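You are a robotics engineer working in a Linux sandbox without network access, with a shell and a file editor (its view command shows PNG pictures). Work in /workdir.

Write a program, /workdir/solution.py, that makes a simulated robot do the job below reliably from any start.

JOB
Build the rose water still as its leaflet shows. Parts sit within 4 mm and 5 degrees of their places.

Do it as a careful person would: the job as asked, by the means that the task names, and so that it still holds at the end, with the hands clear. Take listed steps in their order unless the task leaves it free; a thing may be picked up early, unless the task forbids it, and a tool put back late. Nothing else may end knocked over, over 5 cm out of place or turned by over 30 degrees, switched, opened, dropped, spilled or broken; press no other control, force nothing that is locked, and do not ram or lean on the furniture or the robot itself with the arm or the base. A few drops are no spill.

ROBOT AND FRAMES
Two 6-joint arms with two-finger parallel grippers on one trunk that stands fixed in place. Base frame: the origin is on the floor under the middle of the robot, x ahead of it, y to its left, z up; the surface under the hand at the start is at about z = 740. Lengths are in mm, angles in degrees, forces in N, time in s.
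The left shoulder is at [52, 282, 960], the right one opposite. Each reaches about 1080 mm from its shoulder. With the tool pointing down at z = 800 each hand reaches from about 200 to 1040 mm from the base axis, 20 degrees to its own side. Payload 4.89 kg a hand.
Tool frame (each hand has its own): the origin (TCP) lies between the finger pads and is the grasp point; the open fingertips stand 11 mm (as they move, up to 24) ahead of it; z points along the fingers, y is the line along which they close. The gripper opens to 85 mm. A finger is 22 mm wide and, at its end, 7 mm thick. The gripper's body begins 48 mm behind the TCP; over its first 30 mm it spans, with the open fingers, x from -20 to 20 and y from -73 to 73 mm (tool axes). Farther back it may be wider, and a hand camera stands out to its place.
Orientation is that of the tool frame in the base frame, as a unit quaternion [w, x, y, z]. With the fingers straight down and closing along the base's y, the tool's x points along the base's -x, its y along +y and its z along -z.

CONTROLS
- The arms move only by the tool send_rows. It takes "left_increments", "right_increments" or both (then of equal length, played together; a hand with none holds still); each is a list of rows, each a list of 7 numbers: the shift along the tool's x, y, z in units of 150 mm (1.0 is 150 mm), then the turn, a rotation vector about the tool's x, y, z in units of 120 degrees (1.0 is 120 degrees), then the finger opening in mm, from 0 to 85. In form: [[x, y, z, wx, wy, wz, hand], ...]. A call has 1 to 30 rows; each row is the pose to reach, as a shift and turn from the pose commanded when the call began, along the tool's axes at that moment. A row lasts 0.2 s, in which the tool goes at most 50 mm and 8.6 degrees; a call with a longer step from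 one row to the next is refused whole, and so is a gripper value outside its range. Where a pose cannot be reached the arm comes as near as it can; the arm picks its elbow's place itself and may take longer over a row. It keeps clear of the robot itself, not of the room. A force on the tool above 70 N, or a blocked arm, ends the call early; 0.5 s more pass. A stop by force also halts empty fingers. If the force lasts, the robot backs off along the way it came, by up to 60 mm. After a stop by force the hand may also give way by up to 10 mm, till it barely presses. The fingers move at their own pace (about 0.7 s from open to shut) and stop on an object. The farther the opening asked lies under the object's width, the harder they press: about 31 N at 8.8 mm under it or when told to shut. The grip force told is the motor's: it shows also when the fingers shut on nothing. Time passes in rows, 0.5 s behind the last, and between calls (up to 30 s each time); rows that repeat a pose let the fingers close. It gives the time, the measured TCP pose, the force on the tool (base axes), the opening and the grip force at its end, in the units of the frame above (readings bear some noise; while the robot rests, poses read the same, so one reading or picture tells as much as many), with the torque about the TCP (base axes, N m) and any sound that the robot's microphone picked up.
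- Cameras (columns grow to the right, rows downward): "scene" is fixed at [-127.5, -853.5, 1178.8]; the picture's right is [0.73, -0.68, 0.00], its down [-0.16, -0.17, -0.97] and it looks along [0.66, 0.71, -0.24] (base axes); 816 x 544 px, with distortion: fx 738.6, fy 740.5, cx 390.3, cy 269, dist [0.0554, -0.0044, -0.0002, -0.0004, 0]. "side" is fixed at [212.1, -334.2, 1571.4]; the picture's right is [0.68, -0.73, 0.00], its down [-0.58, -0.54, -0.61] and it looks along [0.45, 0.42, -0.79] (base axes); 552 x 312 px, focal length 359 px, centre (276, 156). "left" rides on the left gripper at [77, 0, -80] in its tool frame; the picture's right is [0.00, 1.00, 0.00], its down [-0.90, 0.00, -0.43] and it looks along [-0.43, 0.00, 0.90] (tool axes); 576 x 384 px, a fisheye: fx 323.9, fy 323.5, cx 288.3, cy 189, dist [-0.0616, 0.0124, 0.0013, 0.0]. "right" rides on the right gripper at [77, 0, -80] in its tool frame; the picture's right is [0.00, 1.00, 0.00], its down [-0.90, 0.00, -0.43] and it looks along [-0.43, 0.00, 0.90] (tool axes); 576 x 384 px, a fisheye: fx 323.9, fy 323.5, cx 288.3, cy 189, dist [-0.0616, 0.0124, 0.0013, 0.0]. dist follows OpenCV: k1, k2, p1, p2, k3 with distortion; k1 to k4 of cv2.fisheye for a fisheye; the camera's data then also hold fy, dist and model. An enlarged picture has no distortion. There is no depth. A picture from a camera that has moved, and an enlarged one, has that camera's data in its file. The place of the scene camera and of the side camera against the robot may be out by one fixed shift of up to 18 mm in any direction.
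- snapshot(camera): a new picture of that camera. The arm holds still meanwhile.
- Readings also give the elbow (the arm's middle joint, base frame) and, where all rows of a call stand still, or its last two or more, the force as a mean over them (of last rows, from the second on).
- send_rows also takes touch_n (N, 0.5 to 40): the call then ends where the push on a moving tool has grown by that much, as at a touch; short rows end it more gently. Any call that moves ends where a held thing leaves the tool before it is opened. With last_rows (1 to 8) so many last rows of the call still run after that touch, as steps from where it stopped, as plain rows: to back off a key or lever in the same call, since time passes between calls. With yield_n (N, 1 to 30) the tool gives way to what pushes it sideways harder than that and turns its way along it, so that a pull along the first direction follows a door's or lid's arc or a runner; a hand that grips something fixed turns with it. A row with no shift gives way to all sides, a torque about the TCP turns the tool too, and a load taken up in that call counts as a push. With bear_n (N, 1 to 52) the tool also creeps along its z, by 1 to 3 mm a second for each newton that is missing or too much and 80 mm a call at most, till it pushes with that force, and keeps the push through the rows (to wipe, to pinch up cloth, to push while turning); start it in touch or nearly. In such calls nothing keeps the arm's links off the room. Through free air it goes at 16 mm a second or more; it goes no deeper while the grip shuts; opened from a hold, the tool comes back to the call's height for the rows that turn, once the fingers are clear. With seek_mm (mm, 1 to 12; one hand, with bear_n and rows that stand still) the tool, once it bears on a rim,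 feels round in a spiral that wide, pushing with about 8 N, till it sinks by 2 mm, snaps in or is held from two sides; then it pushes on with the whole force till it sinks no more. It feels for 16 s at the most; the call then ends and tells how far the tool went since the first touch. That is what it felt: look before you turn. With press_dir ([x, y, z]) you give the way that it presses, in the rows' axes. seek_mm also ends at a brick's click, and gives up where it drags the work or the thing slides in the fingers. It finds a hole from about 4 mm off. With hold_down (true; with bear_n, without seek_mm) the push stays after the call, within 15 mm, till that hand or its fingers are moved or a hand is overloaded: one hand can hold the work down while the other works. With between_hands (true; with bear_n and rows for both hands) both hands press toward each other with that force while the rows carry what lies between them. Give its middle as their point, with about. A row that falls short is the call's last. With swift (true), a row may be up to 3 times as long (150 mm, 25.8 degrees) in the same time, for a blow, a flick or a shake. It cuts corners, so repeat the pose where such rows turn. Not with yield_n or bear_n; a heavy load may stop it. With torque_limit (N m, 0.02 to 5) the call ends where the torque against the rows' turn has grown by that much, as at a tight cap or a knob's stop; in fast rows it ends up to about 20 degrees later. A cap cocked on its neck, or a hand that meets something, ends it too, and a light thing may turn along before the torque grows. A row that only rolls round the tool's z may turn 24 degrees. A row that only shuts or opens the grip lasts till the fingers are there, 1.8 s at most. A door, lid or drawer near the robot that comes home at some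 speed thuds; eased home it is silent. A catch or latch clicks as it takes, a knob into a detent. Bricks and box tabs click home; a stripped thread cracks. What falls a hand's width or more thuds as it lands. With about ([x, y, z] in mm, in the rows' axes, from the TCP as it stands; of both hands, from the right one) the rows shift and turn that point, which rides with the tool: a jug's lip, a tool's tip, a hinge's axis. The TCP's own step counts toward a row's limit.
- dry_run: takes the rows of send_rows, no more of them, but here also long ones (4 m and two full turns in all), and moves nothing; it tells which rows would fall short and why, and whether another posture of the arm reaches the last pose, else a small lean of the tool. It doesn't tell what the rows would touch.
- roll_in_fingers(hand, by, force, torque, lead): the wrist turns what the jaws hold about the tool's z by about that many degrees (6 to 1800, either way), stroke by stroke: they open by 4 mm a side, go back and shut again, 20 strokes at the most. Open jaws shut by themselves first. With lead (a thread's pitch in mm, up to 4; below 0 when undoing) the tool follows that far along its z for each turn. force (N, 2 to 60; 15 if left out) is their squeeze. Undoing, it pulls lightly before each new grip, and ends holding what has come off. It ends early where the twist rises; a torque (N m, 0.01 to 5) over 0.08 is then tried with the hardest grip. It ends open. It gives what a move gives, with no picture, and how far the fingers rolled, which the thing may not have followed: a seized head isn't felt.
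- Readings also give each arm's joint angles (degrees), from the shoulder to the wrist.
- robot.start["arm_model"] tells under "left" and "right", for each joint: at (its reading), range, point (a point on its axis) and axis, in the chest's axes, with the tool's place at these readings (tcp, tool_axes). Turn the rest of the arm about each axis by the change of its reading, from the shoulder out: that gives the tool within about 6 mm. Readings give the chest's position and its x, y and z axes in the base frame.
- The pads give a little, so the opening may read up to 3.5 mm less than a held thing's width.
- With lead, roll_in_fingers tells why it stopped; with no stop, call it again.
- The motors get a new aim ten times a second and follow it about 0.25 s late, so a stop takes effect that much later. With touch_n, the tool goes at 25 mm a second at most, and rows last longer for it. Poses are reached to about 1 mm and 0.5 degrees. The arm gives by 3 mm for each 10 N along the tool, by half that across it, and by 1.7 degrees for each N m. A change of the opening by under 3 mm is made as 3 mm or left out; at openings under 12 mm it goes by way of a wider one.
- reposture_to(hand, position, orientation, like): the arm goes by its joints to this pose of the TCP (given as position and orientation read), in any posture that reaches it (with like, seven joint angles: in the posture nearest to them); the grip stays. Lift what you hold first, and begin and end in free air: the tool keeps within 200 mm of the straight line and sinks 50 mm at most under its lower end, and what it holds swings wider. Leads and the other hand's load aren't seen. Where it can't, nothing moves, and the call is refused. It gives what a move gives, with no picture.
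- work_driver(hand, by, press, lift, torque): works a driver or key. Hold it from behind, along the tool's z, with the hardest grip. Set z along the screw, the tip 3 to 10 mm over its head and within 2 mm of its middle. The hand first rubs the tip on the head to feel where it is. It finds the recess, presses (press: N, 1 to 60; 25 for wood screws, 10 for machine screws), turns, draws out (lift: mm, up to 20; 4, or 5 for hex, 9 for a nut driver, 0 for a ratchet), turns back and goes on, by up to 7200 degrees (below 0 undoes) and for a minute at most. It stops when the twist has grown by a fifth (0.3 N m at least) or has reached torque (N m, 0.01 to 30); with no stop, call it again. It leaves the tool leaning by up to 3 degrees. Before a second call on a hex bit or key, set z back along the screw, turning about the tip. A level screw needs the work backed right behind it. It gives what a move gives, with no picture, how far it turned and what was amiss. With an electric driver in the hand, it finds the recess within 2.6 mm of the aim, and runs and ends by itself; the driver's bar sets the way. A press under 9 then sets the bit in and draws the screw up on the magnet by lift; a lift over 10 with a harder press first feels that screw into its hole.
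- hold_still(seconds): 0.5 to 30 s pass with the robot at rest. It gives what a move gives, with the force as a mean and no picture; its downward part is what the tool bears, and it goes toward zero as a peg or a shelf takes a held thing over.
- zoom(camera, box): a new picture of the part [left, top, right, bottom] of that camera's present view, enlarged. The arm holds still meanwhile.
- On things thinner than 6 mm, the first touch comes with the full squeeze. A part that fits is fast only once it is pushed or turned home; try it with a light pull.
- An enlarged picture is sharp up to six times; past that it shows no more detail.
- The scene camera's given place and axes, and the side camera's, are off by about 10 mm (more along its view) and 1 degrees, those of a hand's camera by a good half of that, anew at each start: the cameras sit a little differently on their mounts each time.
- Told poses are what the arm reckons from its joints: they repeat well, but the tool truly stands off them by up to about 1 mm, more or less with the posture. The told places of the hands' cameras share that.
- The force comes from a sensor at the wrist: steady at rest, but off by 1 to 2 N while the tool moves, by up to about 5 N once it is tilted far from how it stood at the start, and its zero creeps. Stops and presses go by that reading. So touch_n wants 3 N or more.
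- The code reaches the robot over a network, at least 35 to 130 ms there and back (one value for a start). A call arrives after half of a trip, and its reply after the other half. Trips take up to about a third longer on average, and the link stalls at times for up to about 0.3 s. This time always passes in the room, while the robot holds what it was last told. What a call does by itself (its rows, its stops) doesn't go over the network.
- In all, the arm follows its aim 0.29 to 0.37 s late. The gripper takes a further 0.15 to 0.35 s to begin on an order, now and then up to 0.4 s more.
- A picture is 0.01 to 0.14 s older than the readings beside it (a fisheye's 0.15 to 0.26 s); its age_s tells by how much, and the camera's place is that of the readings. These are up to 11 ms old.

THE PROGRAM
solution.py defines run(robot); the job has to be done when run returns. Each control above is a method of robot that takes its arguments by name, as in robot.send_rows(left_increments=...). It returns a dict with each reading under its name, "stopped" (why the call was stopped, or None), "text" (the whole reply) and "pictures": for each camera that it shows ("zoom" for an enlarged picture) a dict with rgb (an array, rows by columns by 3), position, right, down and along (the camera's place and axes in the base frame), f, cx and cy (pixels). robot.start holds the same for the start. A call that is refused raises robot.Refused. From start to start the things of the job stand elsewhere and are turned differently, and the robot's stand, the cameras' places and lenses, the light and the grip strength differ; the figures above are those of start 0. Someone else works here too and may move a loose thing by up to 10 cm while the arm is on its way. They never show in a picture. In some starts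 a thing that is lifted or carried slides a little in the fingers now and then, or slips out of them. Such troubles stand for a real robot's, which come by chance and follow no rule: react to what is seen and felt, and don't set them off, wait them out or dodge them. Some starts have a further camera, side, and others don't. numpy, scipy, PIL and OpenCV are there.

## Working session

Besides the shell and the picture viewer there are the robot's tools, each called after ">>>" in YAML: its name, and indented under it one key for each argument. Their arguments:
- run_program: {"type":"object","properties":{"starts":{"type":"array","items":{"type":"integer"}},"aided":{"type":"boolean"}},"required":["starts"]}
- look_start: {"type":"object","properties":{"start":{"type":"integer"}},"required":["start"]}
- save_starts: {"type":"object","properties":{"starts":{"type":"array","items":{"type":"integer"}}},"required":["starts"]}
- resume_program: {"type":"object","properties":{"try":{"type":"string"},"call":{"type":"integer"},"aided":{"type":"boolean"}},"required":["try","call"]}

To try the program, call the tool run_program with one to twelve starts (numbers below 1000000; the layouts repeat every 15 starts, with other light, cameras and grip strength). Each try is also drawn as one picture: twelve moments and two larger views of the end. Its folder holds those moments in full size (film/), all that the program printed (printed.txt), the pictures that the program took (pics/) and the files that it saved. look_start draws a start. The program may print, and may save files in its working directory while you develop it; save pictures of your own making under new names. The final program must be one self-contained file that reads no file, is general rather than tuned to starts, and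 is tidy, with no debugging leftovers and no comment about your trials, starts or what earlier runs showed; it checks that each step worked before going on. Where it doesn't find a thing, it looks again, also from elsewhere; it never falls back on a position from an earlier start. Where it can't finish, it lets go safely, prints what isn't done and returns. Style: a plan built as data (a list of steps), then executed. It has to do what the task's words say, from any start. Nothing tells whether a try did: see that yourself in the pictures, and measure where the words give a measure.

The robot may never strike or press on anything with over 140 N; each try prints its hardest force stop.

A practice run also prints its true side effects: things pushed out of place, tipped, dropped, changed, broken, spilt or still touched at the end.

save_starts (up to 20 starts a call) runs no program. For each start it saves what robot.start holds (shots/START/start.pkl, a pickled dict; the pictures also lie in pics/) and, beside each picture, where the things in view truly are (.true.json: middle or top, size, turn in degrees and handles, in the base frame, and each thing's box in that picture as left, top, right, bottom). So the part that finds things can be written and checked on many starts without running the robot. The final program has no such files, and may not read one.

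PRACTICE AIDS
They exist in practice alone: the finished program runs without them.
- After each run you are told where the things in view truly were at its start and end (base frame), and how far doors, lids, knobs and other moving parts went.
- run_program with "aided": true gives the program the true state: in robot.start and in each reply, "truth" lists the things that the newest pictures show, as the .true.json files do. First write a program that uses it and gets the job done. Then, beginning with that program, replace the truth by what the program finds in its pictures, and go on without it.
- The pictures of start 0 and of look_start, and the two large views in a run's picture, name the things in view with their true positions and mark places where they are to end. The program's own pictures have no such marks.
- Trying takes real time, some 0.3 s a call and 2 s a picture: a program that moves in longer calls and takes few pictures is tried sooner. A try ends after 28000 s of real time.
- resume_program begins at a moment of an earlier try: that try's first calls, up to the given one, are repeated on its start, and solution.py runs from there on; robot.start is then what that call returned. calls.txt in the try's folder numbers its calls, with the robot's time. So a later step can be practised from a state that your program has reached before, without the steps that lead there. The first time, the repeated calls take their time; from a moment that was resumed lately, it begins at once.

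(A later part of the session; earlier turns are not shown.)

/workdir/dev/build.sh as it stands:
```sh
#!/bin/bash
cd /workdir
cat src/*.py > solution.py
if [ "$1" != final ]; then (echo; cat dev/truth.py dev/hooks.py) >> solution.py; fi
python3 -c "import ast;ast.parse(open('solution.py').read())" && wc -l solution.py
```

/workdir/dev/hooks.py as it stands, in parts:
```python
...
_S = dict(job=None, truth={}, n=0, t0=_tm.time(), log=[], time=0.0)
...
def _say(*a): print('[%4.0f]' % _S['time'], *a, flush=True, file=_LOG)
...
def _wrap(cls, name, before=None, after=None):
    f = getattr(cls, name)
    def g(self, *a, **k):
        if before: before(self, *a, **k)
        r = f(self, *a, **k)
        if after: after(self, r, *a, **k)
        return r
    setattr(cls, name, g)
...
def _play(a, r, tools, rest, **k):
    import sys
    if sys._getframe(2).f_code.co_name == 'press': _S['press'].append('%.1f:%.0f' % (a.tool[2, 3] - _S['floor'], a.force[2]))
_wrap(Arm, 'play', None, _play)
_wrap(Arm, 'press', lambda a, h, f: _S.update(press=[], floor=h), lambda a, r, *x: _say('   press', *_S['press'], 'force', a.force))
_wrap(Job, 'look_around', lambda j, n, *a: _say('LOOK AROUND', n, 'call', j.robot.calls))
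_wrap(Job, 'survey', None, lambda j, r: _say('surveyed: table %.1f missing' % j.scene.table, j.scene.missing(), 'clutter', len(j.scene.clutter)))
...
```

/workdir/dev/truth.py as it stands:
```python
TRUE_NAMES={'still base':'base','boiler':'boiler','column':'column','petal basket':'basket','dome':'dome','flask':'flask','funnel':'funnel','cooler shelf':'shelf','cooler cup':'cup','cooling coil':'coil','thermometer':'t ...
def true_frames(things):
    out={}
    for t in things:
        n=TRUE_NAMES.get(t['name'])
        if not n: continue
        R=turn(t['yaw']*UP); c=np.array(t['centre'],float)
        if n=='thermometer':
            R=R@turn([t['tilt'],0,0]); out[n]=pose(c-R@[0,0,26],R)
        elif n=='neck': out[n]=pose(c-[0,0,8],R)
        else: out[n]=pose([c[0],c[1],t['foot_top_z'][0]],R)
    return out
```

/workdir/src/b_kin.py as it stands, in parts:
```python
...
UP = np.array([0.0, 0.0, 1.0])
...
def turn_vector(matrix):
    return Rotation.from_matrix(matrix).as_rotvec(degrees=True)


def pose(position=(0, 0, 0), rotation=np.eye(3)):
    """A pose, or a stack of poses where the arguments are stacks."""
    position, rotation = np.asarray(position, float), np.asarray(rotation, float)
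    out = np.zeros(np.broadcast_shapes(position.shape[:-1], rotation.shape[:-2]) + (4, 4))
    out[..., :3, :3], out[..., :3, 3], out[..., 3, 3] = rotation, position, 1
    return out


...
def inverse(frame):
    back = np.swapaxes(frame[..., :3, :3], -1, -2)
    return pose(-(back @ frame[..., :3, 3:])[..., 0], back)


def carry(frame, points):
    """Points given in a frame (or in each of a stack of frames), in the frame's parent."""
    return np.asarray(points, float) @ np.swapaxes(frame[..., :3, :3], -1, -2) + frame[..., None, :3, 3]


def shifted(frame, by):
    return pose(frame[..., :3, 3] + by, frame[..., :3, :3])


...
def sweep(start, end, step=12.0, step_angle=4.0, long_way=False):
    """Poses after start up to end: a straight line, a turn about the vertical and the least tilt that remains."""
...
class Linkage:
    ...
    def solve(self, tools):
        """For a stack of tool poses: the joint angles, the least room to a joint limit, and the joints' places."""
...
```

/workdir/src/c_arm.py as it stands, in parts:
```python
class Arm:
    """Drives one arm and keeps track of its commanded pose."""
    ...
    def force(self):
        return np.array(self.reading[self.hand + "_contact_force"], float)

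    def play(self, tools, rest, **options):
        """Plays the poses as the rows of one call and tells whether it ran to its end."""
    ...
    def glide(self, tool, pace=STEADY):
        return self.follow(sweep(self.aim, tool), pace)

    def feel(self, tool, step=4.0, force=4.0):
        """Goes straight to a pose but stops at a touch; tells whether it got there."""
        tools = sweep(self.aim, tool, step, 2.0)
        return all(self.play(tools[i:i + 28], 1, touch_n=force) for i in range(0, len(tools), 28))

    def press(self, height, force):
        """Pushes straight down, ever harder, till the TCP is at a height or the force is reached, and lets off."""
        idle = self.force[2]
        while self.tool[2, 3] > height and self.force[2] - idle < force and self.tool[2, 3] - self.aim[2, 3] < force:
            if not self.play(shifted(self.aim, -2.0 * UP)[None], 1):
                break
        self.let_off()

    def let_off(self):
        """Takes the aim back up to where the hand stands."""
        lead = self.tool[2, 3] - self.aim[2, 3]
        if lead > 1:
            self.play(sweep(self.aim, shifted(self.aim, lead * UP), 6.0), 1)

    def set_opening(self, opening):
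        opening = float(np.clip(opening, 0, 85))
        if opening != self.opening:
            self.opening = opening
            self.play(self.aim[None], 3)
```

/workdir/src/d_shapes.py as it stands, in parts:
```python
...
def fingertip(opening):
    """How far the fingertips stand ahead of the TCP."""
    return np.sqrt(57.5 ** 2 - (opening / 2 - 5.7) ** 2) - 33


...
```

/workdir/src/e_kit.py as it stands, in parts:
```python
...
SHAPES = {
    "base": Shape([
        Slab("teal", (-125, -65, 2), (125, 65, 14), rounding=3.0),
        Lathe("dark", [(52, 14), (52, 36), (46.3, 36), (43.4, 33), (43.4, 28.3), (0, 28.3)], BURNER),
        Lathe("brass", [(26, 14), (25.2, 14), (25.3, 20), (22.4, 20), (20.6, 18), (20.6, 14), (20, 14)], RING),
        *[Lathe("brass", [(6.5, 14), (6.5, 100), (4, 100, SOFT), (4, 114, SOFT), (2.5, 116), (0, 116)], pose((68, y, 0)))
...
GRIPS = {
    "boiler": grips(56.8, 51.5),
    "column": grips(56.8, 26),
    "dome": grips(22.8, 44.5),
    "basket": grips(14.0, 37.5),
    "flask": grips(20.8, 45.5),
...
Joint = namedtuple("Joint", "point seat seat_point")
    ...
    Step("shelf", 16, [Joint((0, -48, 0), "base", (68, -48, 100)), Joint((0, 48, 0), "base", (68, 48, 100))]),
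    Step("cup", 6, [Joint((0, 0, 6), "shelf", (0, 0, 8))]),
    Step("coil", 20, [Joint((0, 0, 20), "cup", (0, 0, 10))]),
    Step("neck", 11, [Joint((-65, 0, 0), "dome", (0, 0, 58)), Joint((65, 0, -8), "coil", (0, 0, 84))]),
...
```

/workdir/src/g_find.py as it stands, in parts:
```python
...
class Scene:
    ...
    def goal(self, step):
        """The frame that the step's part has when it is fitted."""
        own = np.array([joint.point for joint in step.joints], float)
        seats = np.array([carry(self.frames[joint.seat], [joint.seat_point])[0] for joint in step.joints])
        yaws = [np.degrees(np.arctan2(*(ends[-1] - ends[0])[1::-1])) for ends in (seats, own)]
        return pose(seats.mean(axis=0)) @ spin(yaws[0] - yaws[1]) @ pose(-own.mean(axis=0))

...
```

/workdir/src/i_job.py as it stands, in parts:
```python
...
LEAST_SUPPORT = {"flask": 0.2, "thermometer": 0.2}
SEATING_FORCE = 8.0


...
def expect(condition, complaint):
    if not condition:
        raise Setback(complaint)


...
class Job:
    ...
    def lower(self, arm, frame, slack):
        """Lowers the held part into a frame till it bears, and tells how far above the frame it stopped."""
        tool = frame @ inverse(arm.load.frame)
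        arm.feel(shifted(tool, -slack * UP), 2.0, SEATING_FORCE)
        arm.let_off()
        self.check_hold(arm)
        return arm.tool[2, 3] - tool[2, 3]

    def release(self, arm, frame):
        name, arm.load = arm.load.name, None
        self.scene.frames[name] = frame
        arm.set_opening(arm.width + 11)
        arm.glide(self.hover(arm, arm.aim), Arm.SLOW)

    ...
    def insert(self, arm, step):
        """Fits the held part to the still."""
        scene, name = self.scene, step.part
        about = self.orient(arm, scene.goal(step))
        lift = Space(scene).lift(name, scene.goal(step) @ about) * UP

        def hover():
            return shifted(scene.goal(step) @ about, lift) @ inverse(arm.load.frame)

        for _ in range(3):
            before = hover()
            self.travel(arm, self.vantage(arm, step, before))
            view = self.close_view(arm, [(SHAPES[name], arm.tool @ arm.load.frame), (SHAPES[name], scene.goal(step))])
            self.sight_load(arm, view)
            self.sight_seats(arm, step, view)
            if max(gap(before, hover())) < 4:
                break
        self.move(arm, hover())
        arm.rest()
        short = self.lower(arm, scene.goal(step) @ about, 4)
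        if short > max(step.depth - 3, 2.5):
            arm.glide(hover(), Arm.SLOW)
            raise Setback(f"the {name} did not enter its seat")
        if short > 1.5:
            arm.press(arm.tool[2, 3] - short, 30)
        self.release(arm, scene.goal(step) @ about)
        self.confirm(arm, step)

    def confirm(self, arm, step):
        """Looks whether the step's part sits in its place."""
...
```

```bash
cd /workdir && c() { echo "== $1 $2"; grep -B${3:-3} -A${4:-4} -m1 -E "$2" runs/012_start$1/log.txt | cut -c1-130; }; grep -m13 found runs/012_start4/log.txt | cut -c1-100; c 4 "funnel is not" 3 6; c 4 "basket is not" 3 6; c 4 "coil slipped" 6 5;  c 9 "funnel is not" 3 6; grep -m1 "found funnel" runs/012_start9/log.txt; c 0 "LOOK AROUND" 0 4
```

```text
[  78]    found base 0.37/0.05 at [761.6  45.5 740. ] err [-1.4  1.5  1. ]
[  78]    found shelf 0.70/0.22 at [ 772.8 -301.7  751.2] err [ 0.8 -0.7 -0.8]
[  78]    found cup 0.57/0.02 at [ 776.2 -103.1  739.2] err [ 0.2 -1.1 -0.8]
[  78]    found dome 0.54/0.23 at [816.6 428.3 739.2] err [ 0.6 -0.7 -0.8]
[  78]    found coil 0.50/0.09 at [ 869.6 -116.3  761.2] err [ 0.5 -1.3 -0.8]
[  78]    found boiler 0.49/0.06 at [695.1 270.7 739.2] err [ 1.1 -0.3 -0.3]
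[  78]    found neck 0.48/0.14 at [932.3 354.1 789.2] err [ 1.3 -0.9 -0.8]
[  78]    found column 0.47/0.22 at [636.5 401.2 739.2] err [ 1.5 -0.8 -0.8]
[  78]    found thermometer 0.41/0.22 at [ 924.6 -216.6  740.7] err [ 1.6 -0.4 -0.9]
[  78]    found funnel 0.39/0.23 at [ 771.4 -198.9  739.2] err [ 1.4 -0.9 -0.8]
[  78]    found leaflet 0.38/0.25 at [1105.2   36.5  739.2] err [ 2.4 -0.6 -0.4]
[  78]    found flask 0.33/0.14 at [ 544.3 -182.   739.2] err [ 0.3 -1.  -0.3]
[  78]    found basket 0.26/0.08 at [916.2 190.1 739.6] err [ 1.2 -0.9 -0.4]
== 4 funnel is not
[ 258] PICK funnel right cost 0.3 tilt 0 call 110 real 348
[ 274]    fit016 sight_part  funnel sup 0.73*/0.73 n115 d[-0.9  0.6  0. ] a0.0 err [ 0.9 -0.2 -0.4]
[ 283]    fit017 sight_part  funnel sup 0.02*/0.04 n121 d[0.3 0.3 0. ] a0.0 err [-55.8   6.2   2.6]
[ 287] >>> Setback: the funnel is not where it was seen.
[ 287] LOOK AROUND funnel call 121
[ 320]    found funnel 0.33/0.18 at [ 814.2 -203.7  745.9] err [ 0.8 -1.1 -0. ]
[ 320]    found basket 0.25/0.20 at [1032.9  717.4  764.1] err [ 98.2 541.8  -0.9]
[ 320] PICK funnel right cost 6.4 tilt 15 call 139 real 408
[ 334]    fit018 sight_part  funnel sup 0.64*/0.65 n132 d[-0.7  0.9  0. ] a0.2 err [ 0.1 -0.1 -0. ]
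[ 343]    fit019 sight_part  funnel sup 0.70*/0.70 n81 d[-0.4  0.  -0. ] a0.0 err [-0.2 -0.1 -0. ]
== 4 basket is not
[ 372]    fit022 confirm     funnel sup 0.79*/0.79 n131 d[-0.1 -0.2  0.5] a0.1 err [ 1.4 -0.4  0. ]
[ 372] PICK basket left cost 5.4 tilt 45 call 162 real 465
[ 390]    fit023 sight_part  basket sup 0.09*/0.10 n181 d[-1.7  0.9 -0. ] a0.2 err [ 96.4 542.6  -0.9]
[ 390] >>> Setback: the basket is not where it was seen.
[ 390] LOOK AROUND basket call 169
[ 425]    found basket 0.26/0.15 at [916.1 190.2 739.6] err [ 1.1 -0.8 -0.4]
[ 425] PICK basket left cost 1.5 tilt 15 call 187 real 517
[ 439]    fit024 sight_part  basket sup 0.57*/0.58 n178 d[-0.   0.8  0. ] a0.0 err [ 1.   0.1 -0.4]
[ 448]    fit025 sight_part  basket sup 0.65*/0.65 n161 d[-0.1  0.   0. ] a0.0 err [ 0.9  0.1 -0.4]
[ 452]    held width 13.9 force [ 0.  -0.4 -0.4]
== 4 coil slipped
[ 617]    fit043 confirm     cup    sup 0.81*/0.81 n170 d[ 0.  -0.  -0.1] a0.2 err [-0.5 -0.2  0.5]
[ 617] PICK coil right cost 1.8 tilt 0 call 274 real 746
[ 626]    fit044 sight_part  coil   sup 0.74*/0.73 n106 d[-0.7  0.6  0. ] a0.0 err [-0.1 -0.9 -0.4]
[ 634]    fit045 sight_part  coil   sup 0.73*/0.73 n107 d[0.2 0.3 0. ] a0.0 err [ 0.1 -0.5 -0.4]
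[ 639]    held width 22.8 force [ 0.9 -0.2 -0.8]
[ 643]    STOPPED send_rows stopped in row 14 (right hand): the held thing left the tool; the commanded pose is now the measured o
[ 643] >>> Setback: the coil slipped out of the fingers.
[ 643] LOOK AROUND coil call 286
[ 672]    found coil 0.23/0.23 at [ 530.1 -640.3  759.1] err [-184.2 -645.7  -14.9]
[ 672] >>> Setback: the coil cannot be reached.
[ 672] >>> Setback: the coil cannot be reached.
[ 672] >>> Setback: the coil cannot be reached.
== 9 funnel is not
[ 245] PICK funnel left cost 0.2 tilt 0 call 113 real 361
[ 252]    fit016 sight_part  funnel sup 0.64*/0.64 n116 d[-0.4  0.6  0. ] a0.0 err [ 0.6  0.3 -0.4]
[ 261]    fit017 sight_part  funnel sup 0.04/0.09* n122 d[-2.5 -7.7  0. ] a0.0 err [-90.9  -5.4   2.6]
[ 265] >>> Setback: the funnel is not where it was seen.
[ 265] LOOK AROUND funnel call 122
[ 296]    found funnel 0.41/0.22 at [842.1  48.6 745.9] err [0.4 1.  0. ]
[ 296] PICK funnel left cost 2.8 tilt 21 call 139 real 415
[ 310]    fit018 sight_part  funnel sup 0.56*/0.57 n116 d[0.5 0.  0. ] a1.2 err [0.9 1.  0. ]
[ 319]    fit019 sight_part  funnel sup 0.46*/0.45 n111 d[ 0.2 -0.4  0. ] a0.9 err [1.2 0.6 0. ]
[ 324]    held width 33.9 force [0.4 0.6 0.5]
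[  76]    found funnel 0.42/0.23 at [739.2  49.4 738.7] err [ 0.2  0.4 -1.3]
== 0 LOOK AROUND
[ 285] LOOK AROUND basket call 128
[ 322]    found basket 0.21/0.12 at [565.1 150.6 739.7] err [ 1.1 -0.4 -0.3]
[ 322] PICK basket left cost 1.0 tilt 0 call 148 real 434
[ 335]    fit021 sight_part  basket sup 0.69*/0.69 n176 d[0.4 0.2 0. ] a0.0 err [ 1.4 -0.2 -0.3]
[ 344]    fit022 sight_part  basket sup 0.67*/0.67 n148 d[0.3 0.1 0. ] a0.0 err [ 1.7 -0.1 -0.3]
```

```bash
cd /workdir && cat > dev/ed.py <<'E'
def sub(path, old, new):
    s=open(path).read(); assert s.count(old)==1,(path,old,s.count(old)); open(path,'w').write(s.replace(old,new))
def span(path, start, end, new):
    s=open(path).read(); assert s.count(start)==1,(path,start,s.count(start)); a=s.index(start); b=s.index(end,a) if end else len(s); open(path,'w').write(s[:a]+new+s[b:])
E
python3 - <<'E'
exec(open('dev/ed.py').read())
span('src/c_arm.py','    def press(self','    def set_opening','''    def press(self, height, force):
        """Pushes straight down, ever harder, till the TCP is at a height or the force is reached, and lets off."""
        idle = self.force
        while self.tool[2, 3] > height and (self.force - idle)[2] < force and self.tool[2, 3] - self.aim[2, 3] < force:
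            give = np.clip(0.12 * (self.force - idle), -1, 1)
            if not self.play(shifted(self.aim, (give[0], give[1], -2.0))[None], 1):
                break
        self.let_off()

    def let_off(self):
        """Takes the aim back to where the hand stands."""
        lead = self.tool[:3, 3] - self.aim[:3, 3]
        if np.linalg.norm(lead) > 1:
            self.play(sweep(self.aim, shifted(self.aim, lead), 6.0), 1)

''')
sub('src/e_kit.py','Joint((0, 0, 6), "shelf"','Joint((0, 0, 6.7), "shelf"')
sub('src/e_kit.py','Joint((0, 0, 20), "cup"','Joint((0, 0, 20.3), "cup"')
sub('src/i_job.py','SEATING_FORCE = 8.0\n','''# The push at which a part is taken to bear, the most that the grip passes on, and the push that sends a tight part home.
TOUCH_FORCE, GRIP_FORCE, HOME_FORCE = 8.0, 16.0, 48.0
''')
sub('src/i_job.py','2.0, SEATING_FORCE)','2.0, TOUCH_FORCE)')
sub('src/i_job.py','''        if short > 1.5:
            arm.press(arm.tool[2, 3] - short, 30)
        self.release(arm, scene.goal(step) @ about)
        self.confirm(arm, step)
''','''        home = arm.tool[2, 3] - short
        if short > 1.5:
            arm.press(home, GRIP_FORCE)
        short = arm.tool[2, 3] - home
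        self.release(arm, scene.goal(step) @ about)
        if short > 1.5:
            self.push_home(arm, name, short)
        self.confirm(arm, step)

    def push_home(self, arm, name, short):
        """Presses with the fingertips on the top of a part that stands short of its place."""
        start, axes = arm.aim, arm.aim[:3, :3]
        arm.set_opening(GRIPS[name][0].width - 11)
        top = carry(self.scene.frames[name], [SHAPES[name].points[:, 2].max() * UP])[0]
        corner = (-6 * np.clip(axes[2, 0] / 0.1, -1, 1), 0, fingertip(arm.opening) - 5)
        tool = pose(top + 5 * UP - axes @ corner, axes)
        above = shifted(tool, (short + 8) * UP)
        expect(arm.feel(above), f"the hand met something by the {name}")
        arm.feel(shifted(tool, -4 * UP), 2.0, TOUCH_FORCE)
        arm.press(tool[2, 3] - 4, HOME_FORCE)
        arm.glide(above, Arm.SLOW)
        arm.glide(start, Arm.SLOW)
''')
sub('dev/hooks.py',"'%.1f:%.0f' % (a.tool[2, 3] - _S['floor'], a.force[2])","'%.1f:%.0f(%.0f)' % (a.tool[2, 3] - _S['floor'], a.force[2], np.hypot(*a.force[:2]))")
sub('dev/hooks.py',"_wrap(Job, 'look_around'","""def _send(a, r, tools):
    if not r:
        e = inverse(tools[-1]) @ a.tool
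        _say('   SHORT', a.hand, 'rows', len(tools), e[:3, 3], turn_vector(e[:3, :3]), 'at', a.tool[:3, 3], 'joints', a.reading[a.hand + '_joint angles'], 'model', a.linkage.solve(tools[-1:])[0][0], 'call', a.robot.calls, '|', _S['played'][:300].replace('\\n', ' '))
_wrap(Arm, 'send', None, _send)
_wrap(Arm, 'play', None, lambda a, *x, **k: _S.update(played=a.reading['text']))
_wrap(Job, 'look_around'""")
E
dev/build.sh; cat > dev/sumr.sh <<'E'
#!/bin/bash
# usage: sumr.sh run pattern width
cd /workdir; for d in $(ls -d runs/$1_start* | sort -t t -k3 -n); do echo "== ${d#*start}"; grep -E "${2:->>>|STOPPED|SOUND|SHORT|Trace}" $d/log.txt | cut -c1-${3:-150} | uniq -f2 | head -${4:-14}; done
E
chmod +x dev/sumr.sh
```

```text
1681 solution.py
```

>>> run_program:
  starts: [15,16,18,19,20,21,22,24,25,27,28,32]
  aided: true

```text
start 15: the program ran to its end; ended at 838 s after 364 calls; force stops 0; side effects: none; picture: runs/013_start15/film.png
truly, at the start (base frame, mm): still base middle [747.0, 101.0, 798.0], turned -78.0 degrees; boiler middle [559.0, 336.0, 772.0], turned -79.0 degrees; column middle [688.0, 404.0, 764.0], turned -94.0 degrees; petal basket middle [564.0, 151.0, 765.0], turned 56.0 degrees; dome middle [677.0, 301.0, 769.0], turned -76.0 degrees; flask middle [903.0, 134.0, 767.0], turned -128.0 degrees; funnel middle [629.0, -248.0, 755.0], turned 135.0 degrees; cooler shelf middle [629.0, -132.0, 756.0], turned -107.0 degrees; cooler cup middle [542.0, -21.0, 768.0], turned -58.0 degrees; cooling coil middle [889.0, -134.0, 804.0], turned -94.0 degrees; thermometer middle [822.0, -114.0, 750.0], turned -5.0 degrees; swan neck middle [862.0, 370.0, 798.0], turned -105.0 degrees; shelf rest middle [629.0, -132.0,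 746.0], turned -107.0 degrees; neck block middle [858.0, 356.0, 765.0], turned -105.0 degrees; coil block middle [887.0, -162.0, 761.0], turned -94.0 degrees; drive gear middle [715.0, 645.0, 774.0], turned -90.0 degrees
truly, at the end (base frame, mm): still base middle [747.0, 101.0, 798.0], turned -78.0 degrees; boiler middle [733.0, 161.0, 800.0], turned -94.0 degrees; column middle [734.0, 161.0, 849.0], turned -124.0 degrees; petal basket middle [734.0, 160.0, 861.0], turned 56.0 degrees; dome middle [734.0, 161.0, 894.0], turned -91.0 degrees; flask middle [762.0, 34.0, 781.0], turned -97.0 degrees; funnel middle [762.0, 35.0, 812.0], turned 165.0 degrees; cooler shelf middle [762.0, 34.0, 844.0], turned -78.0 degrees; cooler cup middle [762.0, 34.0, 869.0], turned -43.0 degrees; cooling coil middle [762.0, 35.0, 873.0], turned -94.0 degrees; thermometer middle [734.0, 162.0, 950.0], turned 137.0 degrees; swan neck middle [748.0, 98.0, 931.0], turned -77.0 degrees; tray middle [620.0, -685.0, 754.0], turned -90.0 degrees; end cap middle [640.0, 715.0, 747.0], turned -90.0 degrees; bush middle [640.0, 770.0, 744.0], turned -90.0 degrees; drive gear middle [715.0, 645.0, 774.0], turned -90.0 degrees
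Setback: the right hand was stopped on its way.
The still is built.

start 16: the program did not end by itself; ended at 76 s after 42 calls; force stops 0; side effects: none; picture: runs/013_start16/film.png
truly, at the start (base frame, mm): still base middle [619.0, -12.0, 798.0], turned -88.0 degrees; boiler middle [524.0, 226.0, 772.0], turned 16.0 degrees; column middle [388.0, 299.0, 764.0], turned -59.0 degrees; petal basket middle [909.0, 219.0, 765.0], turned 144.0 degrees; dome middle [691.0, 401.0, 769.0], turned 66.0 degrees; flask middle [418.0, 29.0, 767.0], turned -21.0 degrees; funnel middle [493.0, -87.0, 755.0], turned -71.0 degrees; cooler shelf middle [679.0, -386.0, 756.0], turned -121.0 degrees; cooler cup middle [415.0, -151.0, 768.0], turned -44.0 degrees; cooling coil middle [708.0, -227.0, 804.0], turned -57.0 degrees; thermometer middle [549.0, -377.0, 750.0], turned -167.0 degrees; swan neck middle [687.0, 259.0, 798.0], turned -87.0 degrees; coil block middle [723.0, -251.0, 761.0], turned -57.0 degrees; neck block middle [687.0, 244.0, 765.0], turned -87.0 degrees; shelf rest middle [679.0, -386.0, 746.0], turned -121.0 degrees; still leaflet middle [903.0, -111.0, 873.0], turned -94.0 degrees
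truly, at the end (base frame, mm): still base middle [619.0, -12.0, 798.0], turned -88.0 degrees; boiler middle [524.0, 226.0, 772.0], turned 16.0 degrees; column middle [388.0, 299.0, 764.0], turned -59.0 degrees; petal basket middle [909.0, 219.0, 765.0], turned 144.0 degrees; dome middle [691.0, 401.0, 769.0], turned 66.0 degrees; flask middle [418.0, 29.0, 767.0], turned -21.0 degrees; funnel middle [493.0, -87.0, 755.0], turned -71.0 degrees; cooler shelf middle [679.0, -386.0, 756.0], turned -121.0 degrees; cooler cup middle [415.0, -151.0, 768.0], turned -44.0 degrees; cooling coil middle [708.0, -227.0, 804.0], turned -57.0 degrees; thermometer middle [549.0, -377.0, 750.0], turned -167.0 degrees; swan neck middle [687.0, 259.0, 798.0], turned -87.0 degrees; end cap middle [490.0, 615.0, 747.0], turned -90.0 degrees; bush middle [490.0, 670.0, 744.0], turned -90.0 degrees; small gear middle [565.0, 625.0, 749.0], turned -90.0 degrees; small gear middle [565.0, 700.0, 749.0], turned -90.0 degrees

start 18: the program ran to its end; ended at 453 s after 201 calls; force stops 0; side effects: none; picture: runs/013_start18/film.png
truly, at the start (base frame, mm): still base middle [875.0, 139.0, 798.0], turned -88.0 degrees; boiler middle [725.0, 301.0, 772.0], turned -96.0 degrees; column middle [842.0, 363.0, 764.0], turned 9.0 degrees; petal basket middle [883.0, 537.0, 765.0], turned -63.0 degrees; dome middle [793.0, 466.0, 769.0], turned -101.0 degrees; flask middle [657.0, -30.0, 767.0], turned -126.0 degrees; funnel middle [706.0, 78.0, 755.0], turned 7.0 degrees; cooler shelf middle [805.0, -199.0, 756.0], turned -101.0 degrees; cooler cup middle [613.0, 58.0, 768.0], turned -84.0 degrees; cooling coil middle [916.0, -78.0, 804.0], turned -88.0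 degrees; thermometer middle [711.0, 161.0, 750.0], turned -130.0 degrees; swan neck middle [991.0, 449.0, 798.0], turned -90.0 degrees; shelf rest middle [805.0, -199.0, 746.0], turned -101.0 degrees; coil block middle [917.0, -106.0, 761.0], turned -88.0 degrees
truly, at the end (base frame, mm): still base middle [875.0, 139.0, 798.0], turned -88.0 degrees; boiler middle [873.0, 201.0, 800.0], turned -96.0 degrees; column middle [874.0, 201.0, 849.0], turned 9.0 degrees; petal basket middle [874.0, 202.0, 861.0], turned -78.0 degrees; dome middle [874.0, 201.0, 894.0], turned -116.0 degrees; flask middle [878.0, 71.0, 781.0], turned -101.0 degrees; funnel middle [878.0, 71.0, 812.0], turned 7.0 degrees; cooler shelf middle [591.0, -121.0, 744.0], turned 0.0 degrees; cooler cup middle [613.0, 58.0, 768.0], turned -84.0 degrees; cooling coil middle [916.0, -78.0, 804.0], turned -88.0 degrees; thermometer middle [711.0, 161.0, 750.0], turned -130.0 degrees; swan neck middle [991.0, 449.0, 798.0], turned -90.0 degrees; tray middle [720.0, -635.0, 754.0], turned -90.0 degrees
Setback: the flask did not enter its seat.
Setback: no free way for the right hand.
Setback: the shelf cannot be put in its place as it is held.
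Setback: the shelf cannot be put in its place as it is held.
Setback: the shelf cannot be put in its place as it is held.
Setback: the shelf cannot be put in its place as it is held.
Setback: the shelf cannot be put in its place as it is held.
Setback: the shelf cannot be put in its place as it is held.
Not fitted: shelf, cup, coil, neck, thermometer.

start 19: the program ran to its end; ended at 1478 s after 564 calls; force stops 0; side effects: none; picture: runs/013_start19/film.png
truly, at the start (base frame, mm): still base middle [763.0, 44.0, 798.0], turned 175.0 degrees; boiler middle [694.0, 271.0, 772.0], turned 69.0 degrees; column middle [635.0, 402.0, 764.0], turned -84.0 degrees; petal basket middle [915.0, 191.0, 765.0], turned -92.0 degrees; dome middle [816.0, 429.0, 769.0], turned -15.0 degrees; flask middle [544.0, -181.0, 767.0], turned 153.0 degrees; funnel middle [770.0, -198.0, 755.0], turned 157.0 degrees; cooler shelf middle [772.0, -301.0, 756.0], turned -57.0 degrees; cooler cup middle [776.0, -102.0, 768.0], turned -142.0 degrees; cooling coil middle [869.0, -115.0, 804.0], turned -83.0 degrees; thermometer middle [917.0, -240.0, 750.0], turned -15.0 degrees; swan neck middle [931.0, 355.0, 798.0], turned -85.0 degrees; drive gear middle [765.0, 595.0, 774.0], turned -90.0 degrees; neck block middle [933.0, 340.0, 765.0], turned -85.0 degrees; shelf rest middle [772.0, -301.0, 746.0], turned -57.0 degrees; end cap middle [690.0, 665.0, 747.0], turned -90.0 degrees
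truly, at the end (base frame, mm): still base middle [763.0, 44.0, 798.0], turned 175.0 degrees; boiler middle [824.0, 38.0, 800.0], turned 53.0 degrees; column middle [824.0, 38.0, 849.0], turned -114.0 degrees; petal basket middle [915.0, 191.0, 765.0], turned -92.0 degrees; dome middle [816.0, 429.0, 769.0], turned -15.0 degrees; flask middle [696.0, 50.0, 781.0], turned -162.0 degrees; funnel middle [696.0, 51.0, 812.0], turned -156.0 degrees; cooler shelf middle [772.0, -301.0, 756.0], turned -57.0 degrees; cooler cup middle [776.0, -102.0, 768.0], turned -142.0 degrees; cooling coil middle [869.0, -115.0, 804.0], turned -83.0 degrees; thermometer middle [917.0, -240.0, 750.0], turned -15.0 degrees; swan neck middle [931.0, 355.0, 798.0], turned -85.0 degrees; tray middle [670.0, -735.0, 754.0], turned -90.0 degrees; end cap middle [690.0, 665.0, 747.0], turned -90.0 degrees; bush middle [690.0, 720.0, 744.0], turned -90.0 degrees
Setback: the basket is nowhere to be seen.
Setback: the basket is nowhere to be seen.
Setback: the basket is nowhere to be seen.
Setback: the basket is nowhere to be seen.
Setback: the basket is nowhere to be seen.
Setback: the basket is nowhere to be seen.
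Setback: the basket is nowhere to be seen.
Not fitted: basket, dome, shelf, cup, coil, neck, thermometer.

start 20: the program ran to its end; ended at 755 s after 361 calls; force stops 0; side effects: none; picture: runs/013_start20/film.png
truly, at the start (base frame, mm): still base middle [836.0, 6.0, 798.0], turned -84.0 degrees; boiler middle [655.0, 176.0, 772.0], turned -138.0 degrees; column middle [566.0, 375.0, 764.0], turned 104.0 degrees; petal basket middle [611.0, 47.0, 765.0], turned 78.0 degrees; dome middle [1030.0, 251.0, 769.0], turned 51.0 degrees; flask middle [673.0, -160.0, 767.0], turned -142.0 degrees; funnel middle [616.0, -47.0, 755.0], turned 144.0 degrees; cooler shelf middle [853.0, -373.0, 756.0], turned -117.0 degrees; cooler cup middle [645.0, -437.0, 768.0], turned 101.0 degrees; cooling coil middle [895.0, -178.0, 804.0], turned -97.0 degrees; thermometer middle [743.0, -325.0, 750.0], turned -63.0 degrees; swan neck middle [846.0, 305.0, 798.0], turned -95.0 degrees; neck block middle [845.0, 290.0, 765.0], turned -95.0 degrees; coil block middle [892.0, -206.0, 761.0], turned -97.0 degrees; shelf rest middle [853.0, -373.0, 746.0], turned -117.0 degrees; drive gear middle [765.0, 545.0, 774.0], turned -90.0 degrees
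truly, at the end (base frame, mm): still base middle [836.0, 6.0, 798.0], turned -84.0 degrees; boiler middle [829.0, 67.0, 800.0], turned -137.0 degrees; column middle [829.0, 67.0, 849.0], turned 74.0 degrees; petal basket middle [829.0, 66.0, 861.0], turned 79.0 degrees; dome middle [829.0, 66.0, 894.0], turned 36.0 degrees; flask middle [844.0, -62.0, 781.0], turned -142.0 degrees; funnel middle [844.0, -62.0, 812.0], turned 144.0 degrees; cooler shelf middle [844.0, -62.0, 844.0], turned -83.0 degrees; cooler cup middle [843.0, -62.0, 869.0], turned 131.0 degrees; cooling coil middle [844.0, -62.0, 873.0], turned -82.0 degrees; thermometer middle [828.0, 66.0, 950.0], turned 150.0 degrees; swan neck middle [836.0, 2.0, 931.0], turned -83.0 degrees; end cap middle [690.0, 615.0, 747.0], turned -90.0 degrees; bush middle [690.0, 670.0, 744.0], turned -90.0 degrees; tray middle [670.0, -785.0, 754.0], turned -90.0 degrees
Setback: the right hand was stopped on its way.
The still is built.

start 21: the program did not end by itself; ended at 74 s after 42 calls; force stops 0; side effects: none; picture: runs/013_start21/film.png
truly, at the start (base frame, mm): still base middle [586.0, -172.0, 798.0], turned 175.0 degrees; boiler middle [518.0, 259.0, 772.0], turned 3.0 degrees; column middle [833.0, 117.0, 764.0], turned 11.0 degrees; petal basket middle [675.0, 293.0, 765.0], turned -82.0 degrees; dome middle [680.0, -9.0, 769.0], turned 125.0 degrees; flask middle [523.0, -292.0, 767.0], turned 165.0 degrees; funnel middle [895.0, -91.0, 755.0], turned -170.0 degrees; cooler shelf middle [687.0, -377.0, 756.0], turned -92.0 degrees; cooler cup middle [794.0, -4.0, 768.0], turned 63.0 degrees; cooling coil middle [782.0, -156.0, 804.0], turned -100.0 degrees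; thermometer middle [894.0, -203.0, 750.0], turned 3.0 degrees; swan neck middle [859.0, 299.0, 798.0], turned -102.0 degrees; neck block middle [856.0, 285.0, 765.0], turned -102.0 degrees; drive gear middle [715.0, 545.0, 774.0], turned -90.0 degrees; shelf rest middle [687.0, -377.0, 746.0], turned -92.0 degrees; crank handle middle [790.0, 585.0, 755.0], turned -90.0 degrees
truly, at the end (base frame, mm): still base middle [586.0, -172.0, 798.0], turned 175.0 degrees; boiler middle [518.0, 259.0, 772.0], turned 3.0 degrees; column middle [833.0, 117.0, 764.0], turned 11.0 degrees; petal basket middle [675.0, 293.0, 765.0], turned -82.0 degrees; dome middle [680.0, -9.0, 769.0], turned 125.0 degrees; flask middle [523.0, -292.0, 767.0], turned 165.0 degrees; funnel middle [895.0, -91.0, 755.0], turned -170.0 degrees; cooler shelf middle [687.0, -377.0, 756.0], turned -92.0 degrees; cooler cup middle [794.0, -4.0, 768.0], turned 63.0 degrees; cooling coil middle [782.0, -156.0, 804.0], turned -100.0 degrees; thermometer middle [894.0, -203.0, 750.0], turned 3.0 degrees; swan neck middle [859.0, 299.0, 798.0], turned -102.0 degrees; end cap middle [640.0, 615.0, 747.0], turned -90.0 degrees; bush middle [640.0, 670.0, 744.0], turned -90.0 degrees; small gear middle [715.0, 625.0, 749.0], turned -90.0 degrees; small gear middle [715.0, 700.0, 749.0], turned -90.0 degrees

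start 22: the program ran to its end; ended at 803 s after 371 calls; force stops 0; side effects: none; picture: runs/013_start22/film.png
truly, at the start (base frame, mm): still base middle [906.0, 135.0, 798.0], turned 85.0 degrees; boiler middle [732.0, 341.0, 772.0], turned -133.0 degrees; column middle [642.0, 458.0, 764.0], turned 97.0 degrees; petal basket middle [770.0, 190.0, 765.0], turned 48.0 degrees; dome middle [1107.0, 430.0, 769.0], turned 81.0 degrees; flask middle [702.0, 51.0, 767.0], turned -49.0 degrees; funnel middle [675.0, 158.0, 755.0], turned -146.0 degrees; cooler shelf middle [774.0, -104.0, 756.0], turned -73.0 degrees; cooler cup middle [1064.0, -162.0, 768.0], turned 141.0 degrees; cooling coil middle [892.0, -59.0, 804.0], turned -65.0 degrees; thermometer middle [620.0, 56.0, 750.0], turned -45.0 degrees; swan neck middle [928.0, 462.0, 798.0], turned -57.0 degrees; shelf rest middle [774.0, -104.0, 746.0], turned -73.0 degrees; coil block middle [904.0, -85.0, 761.0], turned -65.0 degrees; neck block middle [936.0, 449.0, 765.0], turned -57.0 degrees; drive gear middle [815.0, 695.0, 774.0], turned -90.0 degrees
truly, at the end (base frame, mm): still base middle [906.0, 135.0, 798.0], turned 85.0 degrees; boiler middle [901.0, 73.0, 800.0], turned -148.0 degrees; column middle [901.0, 73.0, 849.0], turned 67.0 degrees; petal basket middle [902.0, 72.0, 861.0], turned 48.0 degrees; dome middle [902.0, 73.0, 894.0], turned 6.0 degrees; flask middle [913.0, 203.0, 781.0], turned -34.0 degrees; funnel middle [913.0, 203.0, 812.0], turned -131.0 degrees; cooler shelf middle [912.0, 203.0, 844.0], turned -95.0 degrees; cooler cup middle [912.0, 204.0, 869.0], turned 171.0 degrees; cooling coil middle [913.0, 204.0, 873.0], turned -35.0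 degrees; thermometer middle [903.0, 74.0, 950.0], turned 120.0 degrees; swan neck middle [907.0, 139.0, 931.0], turned 85.0 degrees; tray middle [720.0, -635.0, 754.0], turned -90.0 degrees
Setback: the left hand was stopped on its way.
Setback: the left hand was stopped on its way.
Setback: the right hand was stopped on its way.
The still is built.

start 24: the program did not end by itself; ended at 78 s after 42 calls; force stops 0; side effects: none; picture: runs/013_start24/film.png
truly, at the start (base frame, mm): still base middle [704.0, 199.0, 798.0], turned -179.0 degrees; boiler middle [662.0, 378.0, 772.0], turned 3.0 degrees; column middle [1017.0, 389.0, 764.0], turned 115.0 degrees; petal basket middle [626.0, 547.0, 765.0], turned -100.0 degrees; dome middle [760.0, 341.0, 769.0], turned -99.0 degrees; flask middle [844.0, 39.0, 767.0], turned -162.0 degrees; funnel middle [739.0, 49.0, 755.0], turned 165.0 degrees; cooler shelf middle [794.0, -242.0, 756.0], turned -98.0 degrees; cooler cup middle [617.0, -14.0, 768.0], turned -4.0 degrees; cooling coil middle [809.0, -58.0, 804.0], turned -82.0 degrees; thermometer middle [572.0, -162.0, 750.0], turned -125.0 degrees; swan neck middle [865.0, 420.0, 798.0], turned -90.0 degrees; coil block middle [813.0, -85.0, 761.0], turned -82.0 degrees; shelf rest middle [794.0, -242.0, 746.0], turned -98.0 degrees
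truly, at the end (base frame, mm): still base middle [704.0, 199.0, 798.0], turned -179.0 degrees; boiler middle [662.0, 378.0, 772.0], turned 3.0 degrees; column middle [1017.0, 389.0, 764.0], turned 115.0 degrees; petal basket middle [626.0, 547.0, 765.0], turned -100.0 degrees; dome middle [760.0, 341.0, 769.0], turned -99.0 degrees; flask middle [844.0, 39.0, 767.0], turned -162.0 degrees; funnel middle [739.0, 49.0, 755.0], turned 165.0 degrees; cooler shelf middle [794.0, -242.0, 756.0], turned -98.0 degrees; cooler cup middle [617.0, -14.0, 768.0], turned -4.0 degrees; cooling coil middle [809.0, -58.0, 804.0], turned -82.0 degrees; thermometer middle [572.0, -162.0, 750.0], turned -125.0 degrees; swan neck middle [865.0, 420.0, 798.0], turned -90.0 degrees; end cap middle [640.0, 765.0, 747.0], turned -90.0 degrees; drive gear middle [715.0, 695.0, 774.0], turned -90.0 degrees; bush middle [640.0, 820.0, 744.0], turned -90.0 degrees

start 25: the program ran to its end; ended at 847 s after 359 calls; force stops 0; side effects: none; picture: runs/013_start25/film.png
truly, at the start (base frame, mm): still base middle [770.0, -30.0, 798.0], turned -177.0 degrees; boiler middle [787.0, 135.0, 772.0], turned 90.0 degrees; column middle [605.0, 257.0, 764.0], turned 31.0 degrees; petal basket middle [716.0, 244.0, 765.0], turned -80.0 degrees; dome middle [782.0, 393.0, 769.0], turned 74.0 degrees; flask middle [1000.0, 142.0, 767.0], turned 57.0 degrees; funnel middle [960.0, -407.0, 755.0], turned 144.0 degrees; cooler shelf middle [661.0, -288.0, 756.0], turned -117.0 degrees; cooler cup middle [772.0, -169.0, 768.0], turned 165.0 degrees; cooling coil middle [1037.0, -198.0, 804.0], turned -107.0 degrees; thermometer middle [916.0, -303.0, 750.0], turned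 -15.0 degrees; swan neck middle [935.0, 321.0, 798.0], turned -82.0 degrees; shelf rest middle [661.0, -288.0, 746.0], turned -117.0 degrees
truly, at the end (base frame, mm): still base middle [770.0, -30.0, 798.0], turned -177.0 degrees; boiler middle [832.0, -28.0, 800.0], turned 90.0 degrees; column middle [833.0, -28.0, 849.0], turned 16.0 degrees; petal basket middle [833.0, -28.0, 861.0], turned -110.0 degrees; dome middle [832.0, -28.0, 894.0], turned 44.0 degrees; flask middle [703.0, -33.0, 781.0], turned 27.0 degrees; funnel middle [703.0, -33.0, 812.0], turned -127.0 degrees; cooler shelf middle [702.0, -34.0, 844.0], turned 3.0 degrees; cooler cup middle [701.0, -34.0, 869.0], turned 165.0 degrees; cooling coil middle [701.0, -34.0, 873.0], turned -91.0 degrees; thermometer middle [832.0, -27.0, 950.0], turned 103.0 degrees; swan neck middle [767.0, -31.0, 931.0], turned -177.0 degrees
Setback: the left hand was stopped on its way.
The still is built.

start 27: the program ran to its end; ended at 839 s after 369 calls; force stops 0; side effects: none; picture: runs/013_start27/film.png
truly, at the start (base frame, mm): still base middle [849.0, 89.0, 798.0], turned -83.0 degrees; boiler middle [783.0, 372.0, 772.0], turned 14.0 degrees; column middle [678.0, 177.0, 764.0], turned -70.0 degrees; petal basket middle [544.0, 221.0, 765.0], turned 105.0 degrees; dome middle [686.0, 519.0, 769.0], turned 18.0 degrees; flask middle [572.0, -88.0, 767.0], turned -53.0 degrees; funnel middle [657.0, -32.0, 755.0], turned -57.0 degrees; cooler shelf middle [654.0, -225.0, 756.0], turned -93.0 degrees; cooler cup middle [962.0, -268.0, 768.0], turned -35.0 degrees; cooling coil middle [851.0, -114.0, 804.0], turned -81.0 degrees; thermometer middle [808.0, -280.0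, 750.0], turned 118.0 degrees; swan neck middle [932.0, 401.0, 798.0], turned -92.0 degrees; shelf rest middle [654.0, -225.0, 746.0], turned -93.0 degrees; coil block middle [855.0, -142.0, 761.0], turned -81.0 degrees
truly, at the end (base frame, mm): still base middle [849.0, 89.0, 798.0], turned -83.0 degrees; boiler middle [842.0, 150.0, 800.0], turned -1.0 degrees; column middle [842.0, 150.0, 849.0], turned -69.0 degrees; petal basket middle [842.0, 149.0, 861.0], turned 105.0 degrees; dome middle [842.0, 150.0, 894.0], turned -12.0 degrees; flask middle [858.0, 21.0, 781.0], turned -53.0 degrees; funnel middle [859.0, 21.0, 812.0], turned -57.0 degrees; cooler shelf middle [858.0, 22.0, 844.0], turned -83.0 degrees; cooler cup middle [858.0, 22.0, 869.0], turned -20.0 degrees; cooling coil middle [857.0, 22.0, 873.0], turned -81.0 degrees; thermometer middle [841.0, 151.0, 950.0], turned 149.0 degrees; swan neck middle [849.0, 86.0, 931.0], turned -83.0 degrees; tray middle [670.0, -685.0, 754.0], turned -90.0 degrees; end cap middle [690.0, 715.0, 747.0], turned -90.0 degrees; bush middle [690.0, 770.0, 744.0], turned -90.0 degrees
The still is built.

start 28: the program ran to its end; ended at 949 s after 406 calls; force stops 0; side effects: none; picture: runs/013_start28/film.png
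truly, at the start (base frame, mm): still base middle [755.0, 93.0, 798.0], turned -90.0 degrees; boiler middle [588.0, 490.0, 772.0], turned -84.0 degrees; column middle [531.0, 188.0, 764.0], turned -13.0 degrees; petal basket middle [635.0, 324.0, 765.0], turned -64.0 degrees; dome middle [867.0, 217.0, 769.0], turned 179.0 degrees; flask middle [637.0, -59.0, 767.0], turned 75.0 degrees; funnel middle [563.0, -102.0, 755.0], turned -172.0 degrees; cooler shelf middle [590.0, -251.0, 756.0], turned -97.0 degrees; cooler cup middle [740.0, -327.0, 768.0], turned -147.0 degrees; cooling coil middle [830.0, -145.0, 804.0], turned -101.0 degrees; thermometer middle [564.0, -35.0, 750.0], turned -136.0 degrees; swan neck middle [791.0, 395.0, 798.0], turned -61.0 degrees; neck block middle [798.0, 381.0, 765.0], turned -61.0 degrees; shelf rest middle [590.0, -251.0, 746.0], turned -97.0 degrees; coil block middle [825.0, -173.0, 761.0], turned -101.0 degrees
truly, at the end (base frame, mm): still base middle [755.0, 93.0, 798.0], turned -90.0 degrees; boiler middle [756.0, 155.0, 800.0], turned -129.0 degrees; column middle [756.0, 155.0, 849.0], turned -8.0 degrees; petal basket middle [756.0, 155.0, 861.0], turned -79.0 degrees; dome middle [757.0, 155.0, 894.0], turned 164.0 degrees; flask middle [755.0, 25.0, 781.0], turned 89.0 degrees; funnel middle [756.0, 25.0, 812.0], turned -157.0 degrees; cooler shelf middle [756.0, 25.0, 844.0], turned -90.0 degrees; cooler cup middle [755.0, 25.0, 869.0], turned -118.0 degrees; cooling coil middle [756.0, 25.0, 873.0], turned -84.0 degrees; thermometer middle [757.0, 155.0, 950.0], turned 130.0 degrees; swan neck middle [757.0, 91.0, 931.0], turned -91.0 degrees; tray middle [620.0, -685.0, 754.0], turned -90.0 degrees;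 end cap middle [640.0, 715.0, 747.0], turned -90.0 degrees; bush middle [640.0, 770.0, 744.0], turned -90.0 degrees; drive gear middle [715.0, 645.0, 774.0], turned -90.0 degrees
Setback: the boiler slipped out of the fingers.
Setback: the column slipped out of the fingers.
Setback: the right hand was stopped on its way.
The still is built.

start 32: the program ran to its end; ended at 914 s after 436 calls; force stops 0; side effects: none; picture: runs/013_start32/film.png
truly, at the start (base frame, mm): still base middle [616.0, -99.0, 798.0], turned 138.0 degrees; boiler middle [693.0, 176.0, 772.0], turned 42.0 degrees; column middle [736.0, 406.0, 764.0], turned -85.0 degrees; petal basket middle [635.0, 304.0, 765.0], turned 63.0 degrees; dome middle [732.0, 310.0, 769.0], turned -177.0 degrees; flask middle [525.0, 94.0, 767.0], turned 46.0 degrees; funnel middle [779.0, -308.0, 755.0], turned 13.0 degrees; cooler shelf middle [662.0, -319.0, 756.0], turned -64.0 degrees; cooler cup middle [908.0, -260.0, 768.0], turned 10.0 degrees; cooling coil middle [799.0, -120.0, 804.0], turned -65.0 degrees; thermometer middle [791.0, -369.0, 750.0], turned -5.0 degrees; swan neck middle [883.0, 285.0, 798.0], turned -100.0 degrees; shelf rest middle [662.0, -319.0, 746.0], turned -64.0 degrees; neck block middle [880.0, 270.0, 765.0], turned -100.0 degrees; coil block middle [811.0, -145.0, 761.0], turned -65.0 degrees
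truly, at the end (base frame, mm): still base middle [616.0, -99.0, 798.0], turned 138.0 degrees; boiler middle [663.0, -141.0, 800.0], turned 27.0 degrees; column middle [663.0, -142.0, 849.0], turned -125.0 degrees; petal basket middle [663.0, -141.0, 861.0], turned 30.0 degrees; dome middle [663.0, -141.0, 894.0], turned 154.0 degrees; flask middle [566.0, -54.0, 781.0], turned 75.0 degrees; funnel middle [567.0, -54.0, 812.0], turned 43.0 degrees; cooler shelf middle [566.0, -54.0, 844.0], turned -42.0 degrees; cooler cup middle [566.0, -54.0, 869.0], turned 40.0 degrees; cooling coil middle [566.0, -54.0, 873.0], turned -50.0 degrees; thermometer middle [664.0, -141.0, 950.0], turned 90.0 degrees; swan neck middle [615.0, -98.0, 931.0], turned 138.0 degrees; end cap middle [640.0, 665.0, 747.0], turned -90.0 degrees; tray middle [620.0, -735.0, 754.0], turned -90.0 degrees; bush middle [640.0, 720.0, 744.0], turned -90.0 degrees; drive gear middle [715.0, 595.0, 774.0], turned -90.0 degrees
Setback: the column slipped out of the fingers.
The still is built.
```

```bash
cd /workdir; for s in 16 21 24; do echo == $s; ls runs/013_start$s; tail -3 runs/013_start$s/printed.txt; tail -3 runs/013_start$s/log.txt; done; cat /sys/fs/cgroup/memory.events /sys/fs/cgroup/memory.max /sys/fs/cgroup/memory.peak 2>/dev/null; dmesg 2>/dev/null | tail -5; free -m; nproc; grep -h "PICK boiler" runs/013*/log.txt | cut -c1-80
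```

```text
== 16
calls.txt
film
film.png
log.txt
pics
printed.txt
solution.py
[  76]    found base 0.37/0.12 at [623.4 -11.5 740. ] err [4.4 0.5 1. ]
== 21
calls.txt
film
film.png
log.txt
pics
printed.txt
solution.py
[  74]    found column 0.37/0.24 at [833.2 117.5 739. ] err [ 0.2  0.5 -1. ]
[  74]    found flask 0.36/0.13 at [ 522.9 -292.   739. ] err [-0.1 -0.  -0.5]
[  74]    found basket 0.25/0.13 at [675.4 293.6 739.2] err [ 0.4  0.6 -0.8]
== 24
calls.txt
film
film.png
log.txt
pics
printed.txt
solution.py
[  78]    found base 0.34/0.15 at [702.7 201.1 740. ] err [-1.3  2.1  1. ]
               total        used        free      shared  buff/cache   available
Mem:            3984         326        3684          13         195        3658
Swap:              0           0           0
2
[  83] PICK boiler left cost 0.0 tilt 0 call 42 real 590
[  78] PICK boiler left cost 0.0 tilt 0 call 42 real 587
[  84] PICK boiler left cost 0.0 tilt 0 call 42 real 592
[  77] PICK boiler left cost 0.0 tilt 0 call 43 real 596
[  73] PICK boiler left cost 0.5 tilt 15 call 42 real 534
[  85] PICK boiler left cost 0.7 tilt 15 call 42 real 592
[  77] PICK boiler left cost 0.0 tilt 0 call 42 real 564
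[  82] PICK boiler left cost 0.0 tilt 0 call 42 real 591
[ 174] PICK boiler left cost 0.0 tilt 0 call 69 real 674
[  74] PICK boiler left cost 0.5 tilt 0 call 43 real 590
```

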